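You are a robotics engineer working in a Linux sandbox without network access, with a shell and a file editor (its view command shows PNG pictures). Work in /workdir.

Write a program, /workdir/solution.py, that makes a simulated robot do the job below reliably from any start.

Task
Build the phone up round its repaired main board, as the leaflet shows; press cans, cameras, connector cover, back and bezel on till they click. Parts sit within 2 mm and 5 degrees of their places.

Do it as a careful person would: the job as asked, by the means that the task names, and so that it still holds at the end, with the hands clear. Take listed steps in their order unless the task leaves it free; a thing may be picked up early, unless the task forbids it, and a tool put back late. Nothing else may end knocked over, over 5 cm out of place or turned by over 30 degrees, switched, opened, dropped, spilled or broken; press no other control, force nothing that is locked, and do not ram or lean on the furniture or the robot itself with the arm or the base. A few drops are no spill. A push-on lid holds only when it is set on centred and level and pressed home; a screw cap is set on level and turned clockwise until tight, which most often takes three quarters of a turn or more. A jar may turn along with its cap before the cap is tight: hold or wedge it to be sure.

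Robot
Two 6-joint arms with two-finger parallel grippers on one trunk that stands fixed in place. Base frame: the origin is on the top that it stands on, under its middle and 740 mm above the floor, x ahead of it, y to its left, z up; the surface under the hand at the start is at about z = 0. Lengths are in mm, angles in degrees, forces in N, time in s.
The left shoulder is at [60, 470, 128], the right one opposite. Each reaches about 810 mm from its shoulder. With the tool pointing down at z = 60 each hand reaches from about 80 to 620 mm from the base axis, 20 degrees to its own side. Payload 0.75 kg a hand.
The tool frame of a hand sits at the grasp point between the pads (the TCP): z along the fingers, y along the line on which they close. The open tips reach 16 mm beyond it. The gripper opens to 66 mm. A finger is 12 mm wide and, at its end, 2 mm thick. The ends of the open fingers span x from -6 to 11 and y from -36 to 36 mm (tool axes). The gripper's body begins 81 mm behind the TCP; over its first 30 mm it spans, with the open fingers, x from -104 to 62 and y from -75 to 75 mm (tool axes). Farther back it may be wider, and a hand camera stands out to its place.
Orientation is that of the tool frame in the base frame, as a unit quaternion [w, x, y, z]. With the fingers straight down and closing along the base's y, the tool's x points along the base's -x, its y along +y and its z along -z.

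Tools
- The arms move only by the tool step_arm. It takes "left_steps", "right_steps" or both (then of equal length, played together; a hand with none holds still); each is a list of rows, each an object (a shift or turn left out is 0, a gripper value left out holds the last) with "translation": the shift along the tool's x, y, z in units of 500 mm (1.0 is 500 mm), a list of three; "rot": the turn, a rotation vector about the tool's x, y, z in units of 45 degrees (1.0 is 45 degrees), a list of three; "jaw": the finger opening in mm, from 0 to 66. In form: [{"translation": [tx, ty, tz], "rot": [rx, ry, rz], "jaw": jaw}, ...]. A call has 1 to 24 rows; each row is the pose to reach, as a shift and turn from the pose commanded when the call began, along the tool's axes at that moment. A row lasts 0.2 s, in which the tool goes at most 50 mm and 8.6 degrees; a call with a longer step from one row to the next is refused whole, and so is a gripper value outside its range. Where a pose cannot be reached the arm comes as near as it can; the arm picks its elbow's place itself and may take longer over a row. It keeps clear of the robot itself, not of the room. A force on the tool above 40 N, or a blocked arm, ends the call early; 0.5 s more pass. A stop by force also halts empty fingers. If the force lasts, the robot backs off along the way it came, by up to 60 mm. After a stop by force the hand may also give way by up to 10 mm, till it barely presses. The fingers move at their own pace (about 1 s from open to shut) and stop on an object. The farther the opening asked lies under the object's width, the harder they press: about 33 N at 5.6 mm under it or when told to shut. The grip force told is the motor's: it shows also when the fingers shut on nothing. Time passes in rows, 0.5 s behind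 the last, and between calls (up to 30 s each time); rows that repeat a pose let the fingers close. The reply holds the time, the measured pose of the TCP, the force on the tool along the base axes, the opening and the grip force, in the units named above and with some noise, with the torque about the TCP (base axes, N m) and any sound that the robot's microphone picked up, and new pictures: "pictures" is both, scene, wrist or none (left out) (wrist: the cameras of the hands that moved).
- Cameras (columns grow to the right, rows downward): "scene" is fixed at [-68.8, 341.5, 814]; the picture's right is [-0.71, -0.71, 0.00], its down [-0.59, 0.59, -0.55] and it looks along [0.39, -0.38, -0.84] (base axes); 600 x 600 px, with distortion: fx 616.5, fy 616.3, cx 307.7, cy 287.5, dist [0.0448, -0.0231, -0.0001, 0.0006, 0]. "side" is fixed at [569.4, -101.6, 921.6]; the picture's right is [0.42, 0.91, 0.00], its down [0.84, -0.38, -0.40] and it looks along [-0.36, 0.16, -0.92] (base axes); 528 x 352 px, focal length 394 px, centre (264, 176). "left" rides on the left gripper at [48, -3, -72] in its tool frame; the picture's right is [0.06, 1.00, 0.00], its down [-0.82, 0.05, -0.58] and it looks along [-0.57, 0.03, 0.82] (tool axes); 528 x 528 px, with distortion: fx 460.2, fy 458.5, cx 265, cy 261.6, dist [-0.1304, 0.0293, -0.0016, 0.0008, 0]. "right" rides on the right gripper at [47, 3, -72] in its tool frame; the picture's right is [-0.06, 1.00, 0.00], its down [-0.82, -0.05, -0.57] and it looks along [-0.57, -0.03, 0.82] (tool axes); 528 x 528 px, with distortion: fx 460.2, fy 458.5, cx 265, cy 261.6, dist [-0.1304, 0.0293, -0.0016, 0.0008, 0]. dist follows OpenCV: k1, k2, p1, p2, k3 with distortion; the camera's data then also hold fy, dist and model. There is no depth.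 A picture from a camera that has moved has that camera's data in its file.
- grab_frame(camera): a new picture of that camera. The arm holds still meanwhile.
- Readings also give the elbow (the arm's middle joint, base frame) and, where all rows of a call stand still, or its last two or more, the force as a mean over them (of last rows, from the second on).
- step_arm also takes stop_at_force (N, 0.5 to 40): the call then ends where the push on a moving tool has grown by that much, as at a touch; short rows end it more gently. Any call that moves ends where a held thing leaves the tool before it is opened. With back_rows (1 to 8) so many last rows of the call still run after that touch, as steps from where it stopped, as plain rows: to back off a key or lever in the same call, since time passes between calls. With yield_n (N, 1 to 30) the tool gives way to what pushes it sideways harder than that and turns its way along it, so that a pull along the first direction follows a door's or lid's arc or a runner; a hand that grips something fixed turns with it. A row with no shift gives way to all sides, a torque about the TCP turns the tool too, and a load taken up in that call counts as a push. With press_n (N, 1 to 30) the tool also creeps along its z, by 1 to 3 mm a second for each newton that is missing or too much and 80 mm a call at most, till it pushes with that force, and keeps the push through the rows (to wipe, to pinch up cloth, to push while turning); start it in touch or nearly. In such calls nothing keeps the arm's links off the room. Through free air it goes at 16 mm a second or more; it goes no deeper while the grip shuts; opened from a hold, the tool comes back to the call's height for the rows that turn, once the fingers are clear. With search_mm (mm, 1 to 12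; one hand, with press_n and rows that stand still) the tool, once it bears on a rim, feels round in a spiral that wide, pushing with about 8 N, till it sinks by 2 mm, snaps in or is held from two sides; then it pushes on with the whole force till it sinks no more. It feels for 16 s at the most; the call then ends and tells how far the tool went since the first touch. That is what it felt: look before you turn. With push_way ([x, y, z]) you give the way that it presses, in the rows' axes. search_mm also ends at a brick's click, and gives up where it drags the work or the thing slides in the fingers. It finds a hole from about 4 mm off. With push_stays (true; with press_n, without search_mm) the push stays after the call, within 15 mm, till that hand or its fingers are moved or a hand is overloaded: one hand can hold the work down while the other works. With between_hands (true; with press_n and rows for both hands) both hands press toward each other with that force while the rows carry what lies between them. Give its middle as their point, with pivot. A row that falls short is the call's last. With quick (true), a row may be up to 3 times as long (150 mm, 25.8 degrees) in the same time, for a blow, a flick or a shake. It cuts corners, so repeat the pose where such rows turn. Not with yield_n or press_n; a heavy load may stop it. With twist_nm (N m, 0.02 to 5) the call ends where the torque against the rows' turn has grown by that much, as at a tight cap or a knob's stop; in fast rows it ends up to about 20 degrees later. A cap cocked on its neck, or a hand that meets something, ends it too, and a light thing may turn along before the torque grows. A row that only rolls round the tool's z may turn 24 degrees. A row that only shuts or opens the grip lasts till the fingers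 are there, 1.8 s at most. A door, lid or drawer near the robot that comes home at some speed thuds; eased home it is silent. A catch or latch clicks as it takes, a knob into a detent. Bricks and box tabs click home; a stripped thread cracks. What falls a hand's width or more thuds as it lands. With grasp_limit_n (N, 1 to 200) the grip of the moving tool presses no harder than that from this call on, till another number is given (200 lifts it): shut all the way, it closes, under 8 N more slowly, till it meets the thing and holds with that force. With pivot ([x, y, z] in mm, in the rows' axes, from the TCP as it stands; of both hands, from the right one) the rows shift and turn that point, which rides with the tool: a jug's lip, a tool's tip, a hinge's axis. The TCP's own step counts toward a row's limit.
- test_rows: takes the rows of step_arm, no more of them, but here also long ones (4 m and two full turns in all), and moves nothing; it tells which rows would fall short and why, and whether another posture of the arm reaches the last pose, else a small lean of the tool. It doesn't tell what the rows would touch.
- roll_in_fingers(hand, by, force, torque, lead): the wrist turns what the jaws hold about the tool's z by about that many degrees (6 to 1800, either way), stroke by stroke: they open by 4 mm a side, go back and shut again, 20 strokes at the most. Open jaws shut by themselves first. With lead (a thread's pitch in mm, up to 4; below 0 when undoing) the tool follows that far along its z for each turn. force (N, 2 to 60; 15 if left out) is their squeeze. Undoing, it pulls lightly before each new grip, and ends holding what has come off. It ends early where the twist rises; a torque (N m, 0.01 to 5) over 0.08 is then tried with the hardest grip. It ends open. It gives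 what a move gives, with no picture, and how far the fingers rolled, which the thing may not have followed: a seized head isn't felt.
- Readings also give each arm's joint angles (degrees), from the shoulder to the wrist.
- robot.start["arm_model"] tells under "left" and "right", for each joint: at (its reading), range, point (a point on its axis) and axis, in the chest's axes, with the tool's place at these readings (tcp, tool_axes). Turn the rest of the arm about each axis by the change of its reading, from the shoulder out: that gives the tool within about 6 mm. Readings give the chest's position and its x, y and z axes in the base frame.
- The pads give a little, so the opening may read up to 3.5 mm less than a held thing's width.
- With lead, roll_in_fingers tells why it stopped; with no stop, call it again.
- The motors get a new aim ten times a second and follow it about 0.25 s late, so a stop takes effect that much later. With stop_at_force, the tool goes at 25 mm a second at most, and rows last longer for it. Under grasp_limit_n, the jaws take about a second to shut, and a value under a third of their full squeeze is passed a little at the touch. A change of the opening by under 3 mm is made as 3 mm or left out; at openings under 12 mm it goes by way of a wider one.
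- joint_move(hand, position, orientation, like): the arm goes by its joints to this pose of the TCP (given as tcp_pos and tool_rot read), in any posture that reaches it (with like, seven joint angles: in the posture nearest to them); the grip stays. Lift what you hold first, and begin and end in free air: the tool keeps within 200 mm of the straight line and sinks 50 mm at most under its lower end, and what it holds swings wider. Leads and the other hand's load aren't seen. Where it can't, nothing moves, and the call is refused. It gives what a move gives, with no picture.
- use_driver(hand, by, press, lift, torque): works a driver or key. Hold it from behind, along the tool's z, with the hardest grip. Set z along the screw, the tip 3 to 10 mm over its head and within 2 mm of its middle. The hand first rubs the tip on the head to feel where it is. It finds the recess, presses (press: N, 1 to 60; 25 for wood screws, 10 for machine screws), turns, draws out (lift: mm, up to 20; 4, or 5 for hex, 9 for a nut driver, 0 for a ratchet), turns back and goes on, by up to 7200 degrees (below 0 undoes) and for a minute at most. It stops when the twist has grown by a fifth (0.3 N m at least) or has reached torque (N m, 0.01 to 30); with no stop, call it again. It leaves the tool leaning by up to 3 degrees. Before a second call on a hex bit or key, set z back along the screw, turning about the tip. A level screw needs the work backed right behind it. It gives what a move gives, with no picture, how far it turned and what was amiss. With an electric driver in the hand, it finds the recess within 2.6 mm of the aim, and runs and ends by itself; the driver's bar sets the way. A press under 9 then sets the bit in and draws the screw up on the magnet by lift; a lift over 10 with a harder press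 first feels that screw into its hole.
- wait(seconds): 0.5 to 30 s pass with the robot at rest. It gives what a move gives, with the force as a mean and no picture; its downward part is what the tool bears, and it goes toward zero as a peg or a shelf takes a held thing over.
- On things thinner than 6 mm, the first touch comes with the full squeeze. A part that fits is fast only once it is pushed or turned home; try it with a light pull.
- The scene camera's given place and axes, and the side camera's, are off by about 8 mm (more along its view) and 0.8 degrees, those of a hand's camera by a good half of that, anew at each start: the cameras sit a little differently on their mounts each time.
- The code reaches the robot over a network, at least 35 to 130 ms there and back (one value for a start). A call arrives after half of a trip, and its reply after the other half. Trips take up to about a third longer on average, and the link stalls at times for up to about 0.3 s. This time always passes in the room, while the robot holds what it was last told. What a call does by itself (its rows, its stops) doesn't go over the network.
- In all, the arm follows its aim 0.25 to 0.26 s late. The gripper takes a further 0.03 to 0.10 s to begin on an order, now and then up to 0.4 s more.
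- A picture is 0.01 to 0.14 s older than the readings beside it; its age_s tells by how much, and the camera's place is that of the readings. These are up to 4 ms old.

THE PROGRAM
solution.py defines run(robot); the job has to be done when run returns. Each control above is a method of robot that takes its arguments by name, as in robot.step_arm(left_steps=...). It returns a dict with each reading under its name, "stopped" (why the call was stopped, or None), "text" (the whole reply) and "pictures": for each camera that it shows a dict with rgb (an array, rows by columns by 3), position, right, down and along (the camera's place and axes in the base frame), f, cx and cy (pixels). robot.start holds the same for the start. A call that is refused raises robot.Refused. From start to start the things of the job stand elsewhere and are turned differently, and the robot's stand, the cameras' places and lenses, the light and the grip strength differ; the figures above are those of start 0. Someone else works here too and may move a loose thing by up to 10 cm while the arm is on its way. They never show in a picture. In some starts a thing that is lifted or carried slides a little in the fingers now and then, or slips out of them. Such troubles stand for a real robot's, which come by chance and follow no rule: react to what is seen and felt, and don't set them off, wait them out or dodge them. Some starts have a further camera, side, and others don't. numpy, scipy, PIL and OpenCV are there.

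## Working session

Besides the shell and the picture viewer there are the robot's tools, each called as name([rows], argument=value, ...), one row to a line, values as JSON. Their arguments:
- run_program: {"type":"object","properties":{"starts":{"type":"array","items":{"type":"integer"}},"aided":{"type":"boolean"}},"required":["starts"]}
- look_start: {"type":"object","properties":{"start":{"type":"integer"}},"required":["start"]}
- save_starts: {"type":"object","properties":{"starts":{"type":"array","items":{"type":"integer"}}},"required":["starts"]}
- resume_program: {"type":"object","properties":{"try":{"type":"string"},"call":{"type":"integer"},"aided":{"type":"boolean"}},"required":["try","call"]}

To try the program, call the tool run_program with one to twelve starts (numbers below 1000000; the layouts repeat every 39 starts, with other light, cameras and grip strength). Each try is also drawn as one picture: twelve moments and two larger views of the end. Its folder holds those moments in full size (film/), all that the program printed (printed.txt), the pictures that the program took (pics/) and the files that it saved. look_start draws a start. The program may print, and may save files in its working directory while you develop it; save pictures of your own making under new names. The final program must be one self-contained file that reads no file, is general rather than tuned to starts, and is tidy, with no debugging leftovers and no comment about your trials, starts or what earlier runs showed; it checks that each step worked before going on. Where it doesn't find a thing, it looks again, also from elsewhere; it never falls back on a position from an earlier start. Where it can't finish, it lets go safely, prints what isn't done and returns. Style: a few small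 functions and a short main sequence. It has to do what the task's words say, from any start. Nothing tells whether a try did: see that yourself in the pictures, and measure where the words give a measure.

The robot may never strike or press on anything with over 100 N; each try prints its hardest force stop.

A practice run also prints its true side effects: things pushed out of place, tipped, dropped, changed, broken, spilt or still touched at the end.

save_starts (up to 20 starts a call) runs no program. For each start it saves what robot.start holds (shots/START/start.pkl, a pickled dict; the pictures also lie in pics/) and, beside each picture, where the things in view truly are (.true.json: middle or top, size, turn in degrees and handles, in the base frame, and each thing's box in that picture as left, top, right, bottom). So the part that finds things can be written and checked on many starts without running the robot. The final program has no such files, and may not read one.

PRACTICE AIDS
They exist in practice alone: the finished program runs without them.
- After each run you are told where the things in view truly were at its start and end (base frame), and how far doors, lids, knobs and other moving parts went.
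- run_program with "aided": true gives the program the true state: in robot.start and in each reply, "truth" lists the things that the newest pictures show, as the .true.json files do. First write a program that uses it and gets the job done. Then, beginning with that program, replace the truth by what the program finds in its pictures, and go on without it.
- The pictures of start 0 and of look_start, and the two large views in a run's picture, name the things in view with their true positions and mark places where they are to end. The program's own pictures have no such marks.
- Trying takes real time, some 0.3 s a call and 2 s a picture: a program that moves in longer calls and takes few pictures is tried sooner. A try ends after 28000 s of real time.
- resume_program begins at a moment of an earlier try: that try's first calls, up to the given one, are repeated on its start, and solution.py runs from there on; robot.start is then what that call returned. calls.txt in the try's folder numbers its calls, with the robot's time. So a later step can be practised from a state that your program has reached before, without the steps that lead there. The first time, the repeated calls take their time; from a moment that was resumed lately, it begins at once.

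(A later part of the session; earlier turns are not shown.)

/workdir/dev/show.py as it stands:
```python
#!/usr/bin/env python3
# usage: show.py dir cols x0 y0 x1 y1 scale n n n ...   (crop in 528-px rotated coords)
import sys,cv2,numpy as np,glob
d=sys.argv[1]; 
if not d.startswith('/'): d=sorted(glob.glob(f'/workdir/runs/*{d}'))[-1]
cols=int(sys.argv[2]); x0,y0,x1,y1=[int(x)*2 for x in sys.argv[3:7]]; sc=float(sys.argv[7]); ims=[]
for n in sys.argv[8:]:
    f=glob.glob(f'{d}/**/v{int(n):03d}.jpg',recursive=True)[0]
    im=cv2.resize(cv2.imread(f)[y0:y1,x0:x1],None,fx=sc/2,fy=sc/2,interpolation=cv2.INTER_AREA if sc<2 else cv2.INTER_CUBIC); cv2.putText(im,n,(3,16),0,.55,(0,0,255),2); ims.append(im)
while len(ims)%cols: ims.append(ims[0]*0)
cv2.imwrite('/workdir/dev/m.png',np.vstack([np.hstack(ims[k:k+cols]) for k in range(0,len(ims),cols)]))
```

```bash
cd /workdir && awk '/== place.*earpiece/,/== choose_grip.*charging/' runs/057_start86/full.txt | cut -c1-170; echo; awk '/== place.*earpiece/,/== recover/' runs/057_start103/full.txt | head -60 | cut -c1-170
```

```text
== place t=320 earpiece left
  v044 jig              n 218 share 0.93 [ 0.05  0.17  0.37  0.02 -0.04  0.02] sd [0.48 0.44 0.67 0.1 ] 0.1s g0
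  v044 frame            n 183 share 0.71 [ 0.07  0.12  0.03  0.   -0.01 -0.05] sd [0.24 0.25 0.16 0.24] 0.0s g1
  v044 frame            n 183 share 0.71 [ 0.08  0.14  0.02  0.   -0.   -0.05] sd [0.65 0.65 0.16 0.56] 0.1s g1
  v044 earpiece         n  70 share 0.86 [-0.01 -0.01 -0.01 -0.03  0.01 -0.01] sd [0.09 0.18 0.16 0.54] 0.0s g0
  v045 jig              n 149 share 0.92 [ 0.07  0.07  0.07  0.01 -0.02 -0.02] sd [0.2  0.19 0.22 0.08] 0.1s g0
  v045 frame            n 147 share 0.63 [ 0.   -0.01  0.03 -0.   -0.   -0.01] sd [0.16 0.13 0.12 0.14] 0.1s g2
  v045 frame            n 147 share 0.64 [ 0.11  0.01  0.01  0.   -0.   -0.05] sd [0.62 0.61 0.12 0.52] 0.1s g0
  v045 earpiece         n  70 share 0.90 [-0.   -0.   -0.01 -0.    0.    0.01] sd [0.07 0.18 0.16 0.52] 0.0s g0
  settle 7s [-0.15 -0.81 -7.27  0.03 -0.21 -0.08] -> [ 0.19 -0.27 -0.2   0.03 -0.19 -0.07]
  v046 jig              n 141 share 0.90 [ 0.11 -0.02 -0.24 -0.01  0.   -0.02] sd [0.17 0.16 0.18 0.08] 0.1s g0
  v046 frame            n  85 share 0.35 [-0.03 -0.02  0.02 -0.01 -0.   -0.01] sd [0.13 0.12 0.12 0.12] 0.0s g0
  v046 frame            n  85 share 0.49 [-0.11  0.87  0.01 -0.01  0.   -0.09] sd [0.61 0.61 0.12 0.51] 0.1s g0
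  v046 earpiece         n  70 share 0.97 [-0.   -0.01  0.    0.02  0.01 -0.  ] sd [0.06 0.18 0.15 0.51] 0.0s g0
  settle 11s [ 0.28 -0.39 -1.45  0.02 -0.16 -0.08] -> [ 0.05 -0.03 -0.53  0.34  0.21  0.09]
  v047 jig              n 142 share 0.92 [-0.22 -0.01 -0.08 -0.    0.03 -0.02] sd [0.17 0.15 0.17 0.07] 0.1s g0
  v047 frame            n  84 share 0.25 [-0.02 -0.01  0.    0.   -0.   -0.01] sd [0.13 0.12 0.12 0.12] 0.1s g0
  v047 frame            n  84 share 0.50 [-0.26  0.74  0.03 -0.01  0.   -0.07] sd [0.61 0.61 0.12 0.51] 0.1s g2
  v047 earpiece         n  70 share 0.54 [-0.    0.    0.   -0.05  0.01  0.  ] sd [0.06 0.17 0.15 0.49] 0.0s g0
  v047 earpiece         n  70 share 0.87 [-0.01 -0.04  0.53  1.65 -0.01  0.02] sd [0.21 0.27 1.51 0.7 ] 0.2s g0
  settle 7s [ 0.04  0.14 -0.71  0.37  0.16  0.08] -> [ 0.14 -0.05  0.2   0.35  0.16  0.08]
  v048 jig              n 218 share 0.92 [-0.05 -0.05 -0.13 -0.01  0.02 -0.01] sd [0.19 0.16 0.2  0.07] 0.1s g0
  v048 frame            n 167 share 0.64 [ 0.03  0.02  0.02 -0.   -0.01  0.04] sd [0.24 0.23 0.13 0.23] 0.1s g0
  v048 frame            n 167 share 0.64 [ 0.1   0.01  0.02 -0.   -0.01  0.1 ] sd [0.65 0.64 0.13 0.55] 0.2s g0
  v048 earpiece         n  78 share 0.49 [-0.32 -1.69 -0.48  0.    0.06 -0.15] sd [1.   1.01 0.71 2.5 ] 0.1s g0
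  v048 earpiece         n  78 share 0.51 [-0.3  -1.8  -0.34 -0.03  0.09 -0.13] sd [1.17 1.17 0.71 2.55] 0.2s g0
  ok placed earpiece on frame [-0.31 -1.68 -0.48  0.    0.07 -0.15]
== choose_grip t=361 charging board left

== place t=295 earpiece left
  v044 jig              n 217 share 0.93 [ 0.   -0.32  0.09 -0.03 -0.01  0.02] sd [0.43 0.36 0.63 0.09] 0.1s g0
  v044 frame            n 210 share 0.75 [ 0.08  0.22  0.02  0.   -0.   -0.08] sd [0.25 0.24 0.15 0.24] 0.0s g0
  v044 frame            n 210 share 0.76 [ 0.11  0.24  0.02  0.   -0.   -0.06] sd [0.65 0.65 0.15 0.56] 0.1s g2
  v044 earpiece         n  70 share 0.76 [-0.    0.01  0.   -0.04 -0.05  0.03] sd [0.08 0.16 0.16 0.52] 0.0s g0
  v044 earpiece         n  70 share 0.77 [ 0.    0.02 -0.01 -0.43 -0.27  0.02] sd [0.22 0.26 1.51 0.72] 0.2s g0
  v045 jig              n 150 share 0.91 [-0.2   0.15  0.1   0.01  0.03 -0.01] sd [0.19 0.18 0.21 0.08] 0.1s g0
  v045 frame            n 205 share 0.72 [-0.02  0.04  0.02 -0.    0.   -0.01] sd [0.15 0.11 0.12 0.13] 0.1s g0
  v045 frame            n 205 share 0.72 [-0.07  0.08  0.01 -0.   -0.   -0.05] sd [0.62 0.61 0.12 0.52] 0.1s g0
  v045 earpiece         n  70 share 0.85 [-0.    0.01 -0.   -0.02 -0.02  0.02] sd [0.07 0.16 0.16 0.5 ] 0.0s g0
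  settle 4s [ -0.47   1.37 -10.7    0.29   0.2   -0.05] -> [ 0.07 -0.36 -0.81 -0.03 -0.03 -0.22]
  v046 jig              n 135 share 0.89 [ 0.14  0.05  0.08  0.01 -0.02 -0.01] sd [0.17 0.15 0.17 0.07] 0.1s g0
  v046 frame            n  76 share 0.52 [-0.01 -0.    0.02 -0.    0.   -0.  ] sd [0.13 0.1  0.11 0.11] 0.0s g1
  v046 frame            n  76 share 0.53 [-0.08  0.03  0.02 -0.    0.   -0.07] sd [0.61 0.61 0.11 0.51] 0.1s g0
  v046 earpiece         n  70 share 0.97 [-0.   -0.    0.01  0.02  0.   -0.01] sd [0.06 0.16 0.15 0.48] 0.0s g0
  settle 7s [ 0.21 -0.39 -1.79 -0.06 -0.01 -0.22] -> [ 0.08 -0.21  0.32  0.41  0.31 -0.07]
  v047 jig              n 121 share 0.93 [-0.08 -0.05 -0.18 -0.01  0.    0.  ] sd [0.17 0.15 0.17 0.07] 0.1s g0
  v047 frame            n  68 share 0.44 [-0.   -0.    0.02 -0.    0.   -0.  ] sd [0.12 0.1  0.11 0.11] 0.1s g1
  v047 frame            n  68 share 0.52 [ 0.01 -1.43  0.02 -0.    0.   -0.05] sd [0.61 0.61 0.11 0.51] 0.1s g2
  v047 earpiece         n  70 share 0.38 [-0.   -0.    0.   -0.06 -0.    0.  ] sd [0.05 0.15 0.15 0.47] 0.0s g0
  v047 earpiece         n  70 share 0.62 [-0.01 -0.01  0.68  0.49  0.05 -0.  ] sd [0.21 0.25 1.51 0.68] 0.2s g0
  settle 0s [ 0.04 -0.13  0.13  0.42  0.32 -0.06] -> [ 0.04 -0.13  0.13  0.42  0.32 -0.06]
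  v048 jig              n 211 share 0.94 [ 0.09  0.02  0.03 -0.   -0.03  0.01] sd [0.18 0.16 0.18 0.07] 0.1s g0
  v048 frame            n 211 share 0.65 [ 0.02  0.09  0.01 -0.    0.   -0.06] sd [0.23 0.22 0.13 0.23] 0.0s g1
  v048 frame            n 211 share 0.66 [ 0.02  0.11  0.01 -0.   -0.   -0.08] sd [0.64 0.64 0.13 0.55] 0.1s g0
  v048 earpiece         n  78 share 0.59 [-0.32  0.85  0.14  0.27 -0.06  0.11] sd [1.   1.   0.71 2.5 ] 0.1s g0
  v048 earpiece         n  78 share 0.60 [-0.33  0.92  0.07  0.28 -0.05  0.17] sd [1.17 1.17 0.71 2.55] 0.2s g0
BAD placed earpiece on frame [-0.31  0.85  0.14  0.27 -0.06  0.11]
drag from [-0.31  2.55  1.64  0.27 -0.06  0.11]
== drag t=323 earpiece left
  v049 jig              n 200 share 0.91 [-0.1   0.17 -0.13  0.03  0.02  0.01] sd [0.33 0.35 0.37 0.1 ] 0.2s g0
  v049 frame            n 234 share 0.70 [ 0.03 -0.05 -0.01 -0.    0.    0.04] sd [0.27 0.23 0.19 0.25] 0.1s g2
  v049 frame            n 234 share 0.70 [ 0.07 -0.06 -0.02 -0.    0.    0.08] sd [0.66 0.64 0.19 0.56] 0.1s g0
  v049 earpiece         n  72 share 0.28 [ 0.   -0.12  0.11  0.05 -0.04 -0.18] sd [0.31 0.5  0.61 1.44] 0.1s g0
  v049 earpiece         n  72 share 0.45 [ 0.24 -2.05  0.68 -0.12 -0.03 -0.15] sd [0.67 0.78 0.61 1.52] 0.1s g0
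earpiece: the earpiece is not where it should be
== recover t=328 earpiece left
```

```bash
cd /workdir/dev && cat st6.py; python3 st6.py 052 054 056 | cut -c1-260; cat st5.py
```

```text
# shares of the part in the check that follows its release, and in later confirms
from head import *
import re,collections
D=collections.defaultdict(list)
for f in sorted(sum([glob.glob(f'/workdir/runs/{r}_*/full.txt') for r in sys.argv[1:]],[])):
    txt=open(f).read().split('\n')
    for i,l in enumerate(txt):
        m=re.search(r'placed (.*) on (frame|main board|battery|back) ',l) or re.search(r'^(.*): the .* is not where',l)
        if m:
            s=[x for x in txt[i-3:i] if x.startswith('  v') and m[1] in x]
            if s: D[m[1]].append((max(float(re.search(r'share (\S+)',x)[1]) for x in s),f[14:26].split('/')[0].replace('_start',':'),s[-1].split()[0]))
for n,d in D.items(): print('%-16s'%n,len(d),'median %.2f'%np.median([x[0] for x in d]),sorted(d)[:5])
main board       35 median 0.82 [(0.67, '056:102', 'v021'), (0.68, '056:98', 'v020'), (0.76, '054:87', 'v020'), (0.78, '056:95', 'v021'), (0.79, '052:76', 'v021')]
large can        34 median 0.93 [(0.89, '052:73', 'v030'), (0.89, '052:74', 'v030'), (0.89, '054:82', 'v030'), (0.89, '054:87', 'v030'), (0.89, '056:100', 'v030')]
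small can        34 median 0.94 [(0.8, '052:99', 'v042'), (0.8, '054:82', 'v042'), (0.82, '054:87', 'v042'), (0.86, '052:90', 'v043'), (0.88, '052:73', 'v042')]
large camera     34 median 0.74 [(0.64, '052:99', 'v054'), (0.65, '054:79', 'v057'), (0.66, '052:110', 'v055'), (0.66, '052:76', 'v058'), (0.67, '056:106', 'v054')]
small camera     34 median 0.69 [(0.62, '054:86', 'v066'), (0.64, '052:99', 'v066'), (0.64, '056:93', 'v067'), (0.64, '056:97', 'v067'), (0.65, '052:76', 'v070')]
connector cover  34 median 0.92 [(0.55, '052:99', 'v078'), (0.6, '052:110', 'v079'), (0.6, '054:79', 'v081'), (0.61, '052:78', 'v078'), (0.65, '056:100', 'v078')]
coin motor       34 median 0.91 [(0.86, '056:93', 'v091'), (0.86, '056:95', 'v091'), (0.87, '052:76', 'v094'), (0.88, '054:83', 'v091'), (0.88, '054:89', 'v090')]
earpiece         34 median 0.94 [(0.51, '054:83', 'v101'), (0.54, '052:88', 'v101'), (0.56, '054:86', 'v100'), (0.86, '054:79', 'v103'), (0.87, '054:82', 'v100')]
charging board   34 median 0.54 [(0.44, '054:80', 'v110'), (0.45, '052:73', 'v110'), (0.45, '052:99', 'v110'), (0.46, '054:84', 'v112'), (0.47, '052:75', 'v112')]
loudspeaker      34 median 0.81 [(0.68, '056:95', 'v121'), (0.69, '056:105', 'v120'), (0.71, '052:108', 'v120'), (0.73, '052:78', 'v122'), (0.73, '054:92', 'v120')]
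battery          34 median 0.87 [(0.83, '056:94', 'v130'), (0.84, '052:74', 'v130'), (0.84, '052:99', 'v137'), (0.84, '054:85', 'v130'), (0.85, '052:77', 'v130')]
coil plate       34 median 0.83 [(0.76, '052:75', 'v142'), (0.77, '056:105', 'v140'), (0.79, '052:99', 'v147'), (0.8, '052:108', 'v140'), (0.8, '054:79', 'v143')]
back             32 median 0.84 [(0.79, '056:93', 'v174'), (0.81, '054:81', 'v172'), (0.82, '056:105', 'v173'), (0.83, '056:106', 'v173'), (0.84, '052:101', 'v172')]
bezel            32 median 0.87 [(0.74, '054:85', 'v184'), (0.8, '052:77', 'v184'), (0.81, '052:74', 'v184'), (0.81, '054:87', 'v184'), (0.83, '056:93', 'v186')]
SIM carrier      2 median 0.39 [(0.32, '054:86', 'v161'), (0.45, '054:83', 'v162')]
from head import *
import re,collections,pickle
D=collections.defaultdict(list)
fs=sorted(sum([glob.glob(f'/workdir/runs/{r}_*/full.txt') for r in sys.argv[1:]],[]))
C=[]
for f in fs:
    txt=open(f).read().split('\n')
    for i,l in enumerate(txt):
        m=re.search(r'placed (.*) on (frame|main board|battery|back) \[(.*)\]',l)
        if m:
            v=np.array(m[3].split(),float); h=BODIES[m[1]].half-1
            pr=v[2]+np.abs(twist(v)[2,:2])@h
            D[m[1]].append((round(norm(v[:2])+pr,2),round(norm(v[:2]),2)))
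            if m[1]=='coil plate' and not any(f==c[0] for c in C):
                no=int(re.search(r'v(\d+)',[x for x in txt[i-4:i] if x.startswith('  v')][-1])[1])
                L=[k for k in pickle.load(open(f.replace('full.txt','looks.pkl'),'rb')) if k['no']==no and k['name']=='coil plate'][0]
                o=untwist(inv(pose((0,-6.4,29.2)))@inv(L['scene']['frame'])@L['pose']); C.append((f,o))
for n,d in D.items(): print('%-16s'%n,len(d),[tuple(map(float,x)) for x in sorted(d)[-5:]])
A=np.array([c[1] for c in C]); print(np.median(A,0),A.std(0))
s=[(round(float(norm(o[:2])+o[2]+np.abs(twist(o)[2,:2])@(26.8,25.9)),2),f[14:28],o) for f,o in C]
for x in sorted(s,key=lambda x:-x[0])[:8]: print(*x)
print(sorted(A[:,2].round(2).tolist())[:5], {n:len(b.points) for n,b in {**BODIES,'frame':FRAME}.items()})
```

```bash
cd /workdir && python3 dev/show.py 057_start86 3 140 200 400 460 2 45 47 48 && cp dev/m.png dev/m1.png;  n=$(awk '/== place.*earpiece/{f=1} f&&/ok placed/{print p; exit} {p=$1}' runs/056_start93/full.txt | tr -d v); m=$(awk '/== place.*earpiece/{f=1} f&&/ok placed/{print p; exit} {p=$1}' runs/056_start94/full.txt | tr -d v); python3 dev/show.py 056_start93 1 140 200 400 460 2 $((10#$n)) && cp dev/m.png dev/m2.png; python3 dev/show.py 056_start94 1 140 200 400 460 2 $((10#$m)) && cp dev/m.png dev/m3.png; python3 dev/show.py 057_start103 1 140 200 400 460 2 48; python3 -c "
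import cv2,numpy as np
a,b,c,d=[cv2.imread('dev/'+f) for f in ('m1.png','m2.png','m3.png','m.png')]
cv2.imwrite('dev/m.png',np.vstack([a,np.hstack([b,c,d])]))"
```

```text
(no output)
```

View /workdir/dev/m.png

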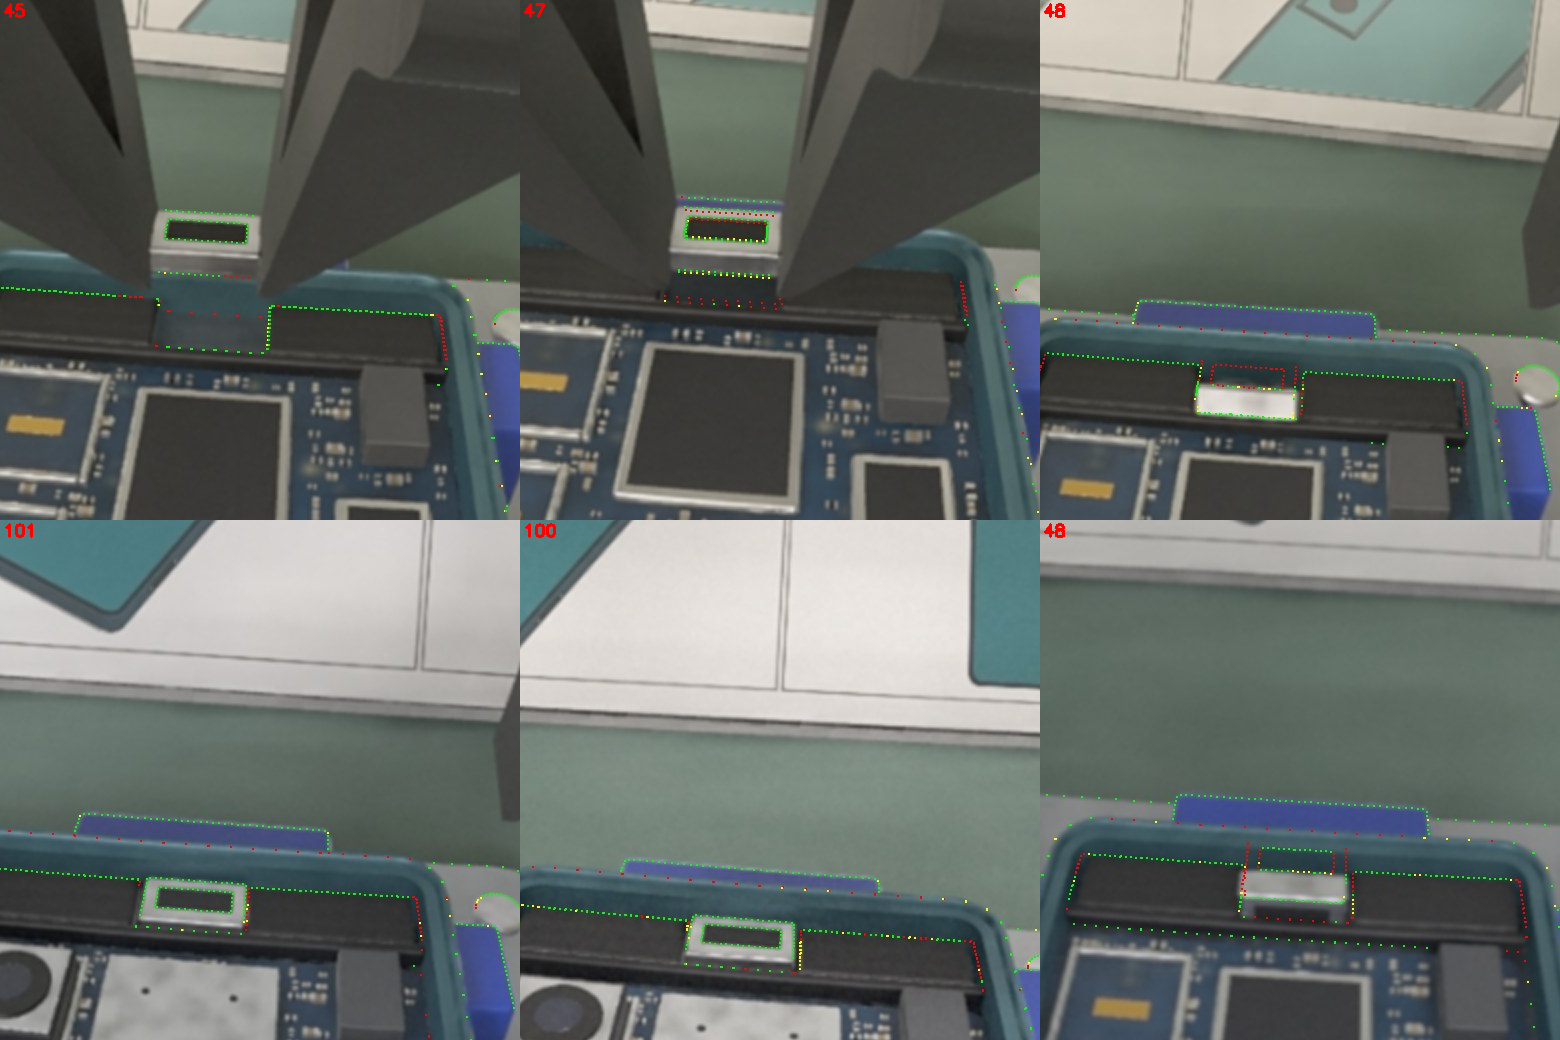

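```bash
cd /workdir && for r in "054_start83 99 100 101" "052_start88 99 100 101" "054_start86 98 99 100"; do set -- $r; python3 dev/show.py $1 3 140 200 400 420 2 $2 $3 $4; cp dev/m.png dev/m_$1.png; done; python3 -c "
import cv2,numpy as np
cv2.imwrite('dev/m.png',np.vstack([cv2.imread('dev/m_%s.png'%f) for f in ('054_start83','052_start88','054_start86')]))"; for r in 054_start83 052_start88 054_start86; do awk '/== place.*earpiece/,/== choose_grip.*charging/' runs/$r/full.txt | grep -v "jig\|settle" | tail -12 | cut -c1-150; done
```

```text
  ok nudged frame [-0.02 -1.49 -0.    0.01 -0.    0.01] 0.33->0.50
  v099 earpiece         n  69 share 0.96 [-0.    0.01 -0.01 -0.03  0.01  0.01] sd [0.06 0.19 0.14 0.52] 0.0s g0
  v100 frame            n  85 share 0.56 [-0.04 -0.01 -0.02 -0.    0.   -0.07] sd [0.23 0.16 0.1  0.27] 0.0s g1
  v100 frame            n  85 share 0.58 [-0.04 -0.02 -0.03  0.    0.   -0.14] sd [0.64 0.62 0.1  0.57] 0.1s g1
  v100 earpiece         n  69 share 0.95 [-0.    0.01 -0.01 -0.02  0.01  0.01] sd [0.05 0.19 0.14 0.51] 0.0s g0
  v101 frame            n 170 share 0.24 [-0.07 -0.03  0.   -0.   -0.    0.1 ] sd [0.26 0.24 0.12 0.28] 0.0s g2
  v101 frame            n 170 share 0.57 [-0.02  1.48  0.01  0.   -0.    0.11] sd [0.65 0.64 0.12 0.57] 0.1s g0
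  ok nudged frame [-0.02  1.48  0.01  0.   -0.    0.11] 0.24->0.57
  v101 earpiece         n  76 share 0.50 [-0.13 -0.01 -0.   -0.06 -0.28  0.61] sd [1.01 1.01 0.71 2.51] 0.1s g0
  v101 earpiece         n  76 share 0.51 [-0.11 -0.01 -0.01 -0.06 -0.27  0.64] sd [1.17 1.17 0.71 2.56] 0.1s g0
  ok placed earpiece on frame [-0.13 -0.01 -0.   -0.06 -0.28  0.6 ]
== choose_grip t=840 charging board left
  ok nudged frame [-0.17 -1.39  0.01 -0.   -0.   -0.07] 0.42->0.57
  v099 earpiece         n  70 share 0.96 [-0.   -0.    0.    0.04 -0.01  0.01] sd [0.06 0.16 0.15 0.48] 0.0s g0
  v100 frame            n  87 share 0.70 [-0.03 -0.17  0.    0.    0.   -0.06] sd [0.21 0.15 0.1  0.24] 0.0s g0
  v100 frame            n  87 share 0.71 [-0.01 -0.18  0.01 -0.01  0.   -0.05] sd [0.64 0.62 0.1  0.55] 0.1s g2
  v100 earpiece         n  70 share 0.97 [-0.   -0.    0.    0.04 -0.02  0.01] sd [0.06 0.15 0.15 0.47] 0.0s g0
  v101 frame            n 206 share 0.31 [ 0.03 -0.07  0.01 -0.    0.   -0.03] sd [0.25 0.23 0.12 0.26] 0.1s g2
  v101 frame            n 206 share 0.68 [ 0.16  1.4   0.01  0.   -0.    0.09] sd [0.65 0.64 0.12 0.56] 0.1s g1
  ok nudged frame [ 0.16  1.4   0.01  0.   -0.    0.09] 0.31->0.68
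  v101 earpiece         n  78 share 0.54 [ 0.21 -0.07 -0.   -0.11  0.02 -0.08] sd [1.   1.   0.71 2.51] 0.1s g0
  v101 earpiece         n  78 share 0.54 [ 0.22 -0.07  0.01 -0.11  0.   -0.12] sd [1.17 1.17 0.71 2.56] 0.2s g0
  ok placed earpiece on frame [ 0.21 -0.07 -0.   -0.11  0.02 -0.08]
== choose_grip t=784 charging board left
  ok nudged frame [-0.04 -1.48  0.    0.    0.   -0.03] 0.34->0.64
  v098 earpiece         n  70 share 0.97 [ 0.    0.   -0.01  0.01 -0.    0.01] sd [0.06 0.17 0.15 0.5 ] 0.0s g0
  v099 frame            n 108 share 0.66 [-0.04 -0.09  0.01 -0.   -0.   -0.02] sd [0.17 0.13 0.11 0.19] 0.0s g2
  v099 frame            n 108 share 0.66 [-0.05 -0.1   0.01 -0.01 -0.    0.02] sd [0.62 0.61 0.11 0.54] 0.1s g1
  v099 earpiece         n  70 share 0.97 [ 0.    0.   -0.    0.02 -0.    0.01] sd [0.06 0.17 0.15 0.49] 0.0s g0
  v100 frame            n 190 share 0.25 [-0.04  0.08  0.01  0.   -0.    0.05] sd [0.24 0.23 0.13 0.23] 0.0s g0
  v100 frame            n 190 share 0.61 [-0.03  1.69  0.01  0.   -0.    0.04] sd [0.65 0.64 0.13 0.55] 0.1s g2
  ok nudged frame [-0.03  1.69  0.01  0.   -0.    0.04] 0.25->0.61
  v100 earpiece         n  76 share 0.55 [-0.47 -0.03 -0.02 -0.13 -0.01 -0.34] sd [1.01 1.01 0.71 2.51] 0.1s g0
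  v100 earpiece         n  76 share 0.56 [-0.48 -0.05  0.   -0.13  0.03 -0.3 ] sd [1.17 1.17 0.71 2.56] 0.1s g0
  ok placed earpiece on frame [-0.46 -0.03 -0.02 -0.13 -0.01 -0.34]
== choose_grip t=791 charging board left
```

View /workdir/dev/m.png

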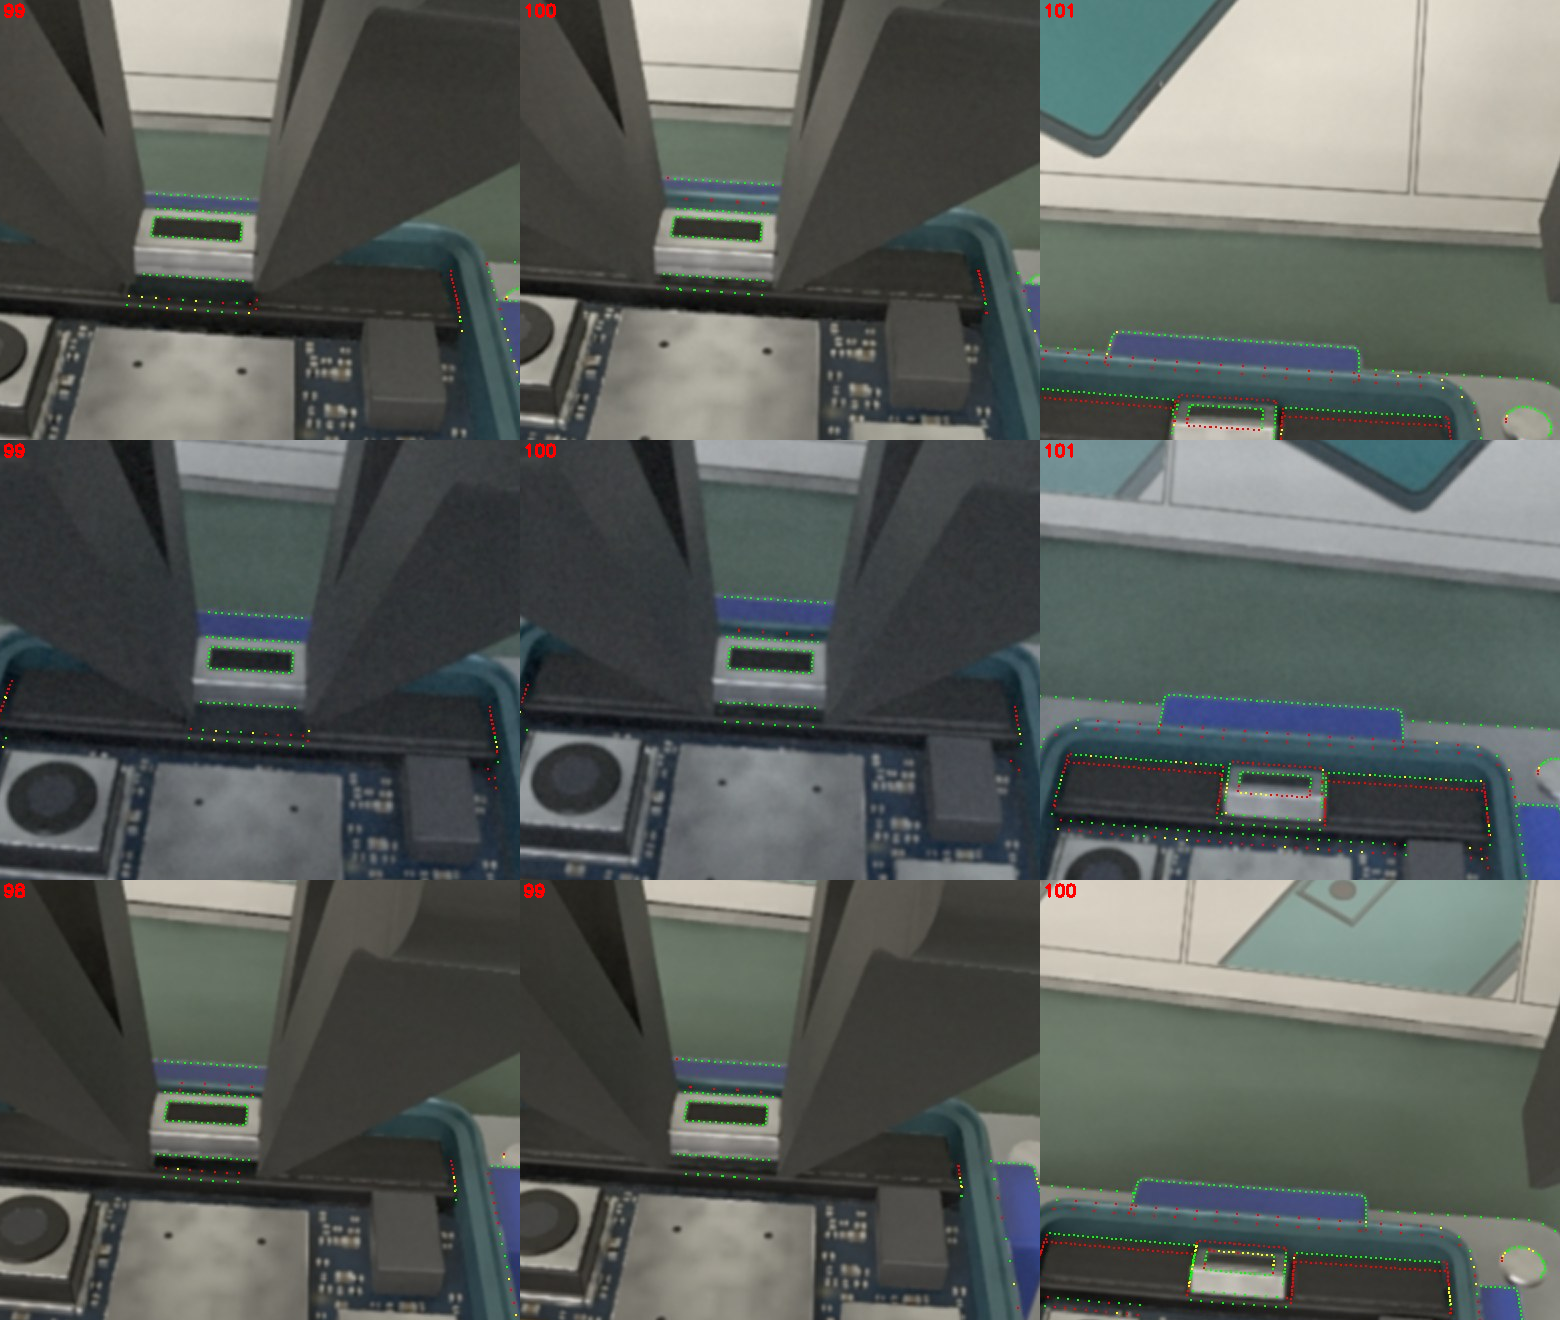

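```bash
cd /workdir
v(){ awk -v P="$2" '$0~"== place.*"P{f=1} f&&/ok placed/{print p; exit} {p=$1}' runs/$1/full.txt | tr -d v | sed 's/^0*//'; }
i=0; for r in 054_start80 052_start73 056_start93 056_start94 056_start104 056_start105; do python3 dev/show.py $r 1 170 300 400 500 2.25 $(v $r charging); cp dev/m.png dev/m_$i.png; i=$((i+1)); done; python3 -c "
import cv2,numpy as np
I=[cv2.imread('dev/m_%d.png'%k) for k in range(6)]
cv2.imwrite('dev/m.png',np.vstack([np.hstack(I[:3]),np.hstack(I[3:])]))"
for r in 052_start110 052_start76 052_start88 056_start105 056_start95; do echo $r; awk '/== place.*back/,/== choose_grip.*bezel/' runs/$r/full.txt | grep "nudged\|placed\|pressed\|squared\|dragged"| cut -c1-150; done
```

```text
052_start110
  ok nudged frame [0.46 0.66 0.02 0.04 0.02 0.01] 0.71->0.84
  ok placed back on frame [-0.1  -0.62  0.87  0.16 -0.08 -0.01]
  ok pressed back right [20, 62, 0] [ 0.  0.  0. -0.  0. -0.]
052_start76
  ok nudged frame [0.16 0.76 0.09 0.02 0.05 0.04] 0.67->0.82
  ok placed back on frame [-0.02 -0.43  0.88  0.18  0.1  -0.16]
  ok pressed back right [24, 77, 0] [ 0.  0.  0.  0.  0. -0.]
052_start88
  ok nudged frame [-0.08  1.18  0.06  0.09  0.11  0.06] 0.69->0.86
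  ok placed back on frame [-0.24 -0.9   0.98  0.15 -0.11 -0.08]
  ok pressed back left [20, 51, 0] [-0.  0.  0.  0. -0. -0.]
056_start105
  ok nudged frame [ 0.2   0.83  0.    0.06  0.11 -0.09] 0.66->0.81
  ok placed back on frame [-0.04 -0.48  0.85  0.25 -0.16 -0.18]
  ok pressed back right [20, 75, 0] [ 0.  0. -0. -0.  0. -0.]
056_start95
  ok nudged frame [0.06 0.79 0.14 0.06 0.09 0.05] 0.61->0.75
  ok placed back on frame [ 0.02 -0.69  0.99  0.16  0.06 -0.12]
  ok pressed back right [20, 79, 1] [ 0.  0.  0.  0. -0. -0.]
```

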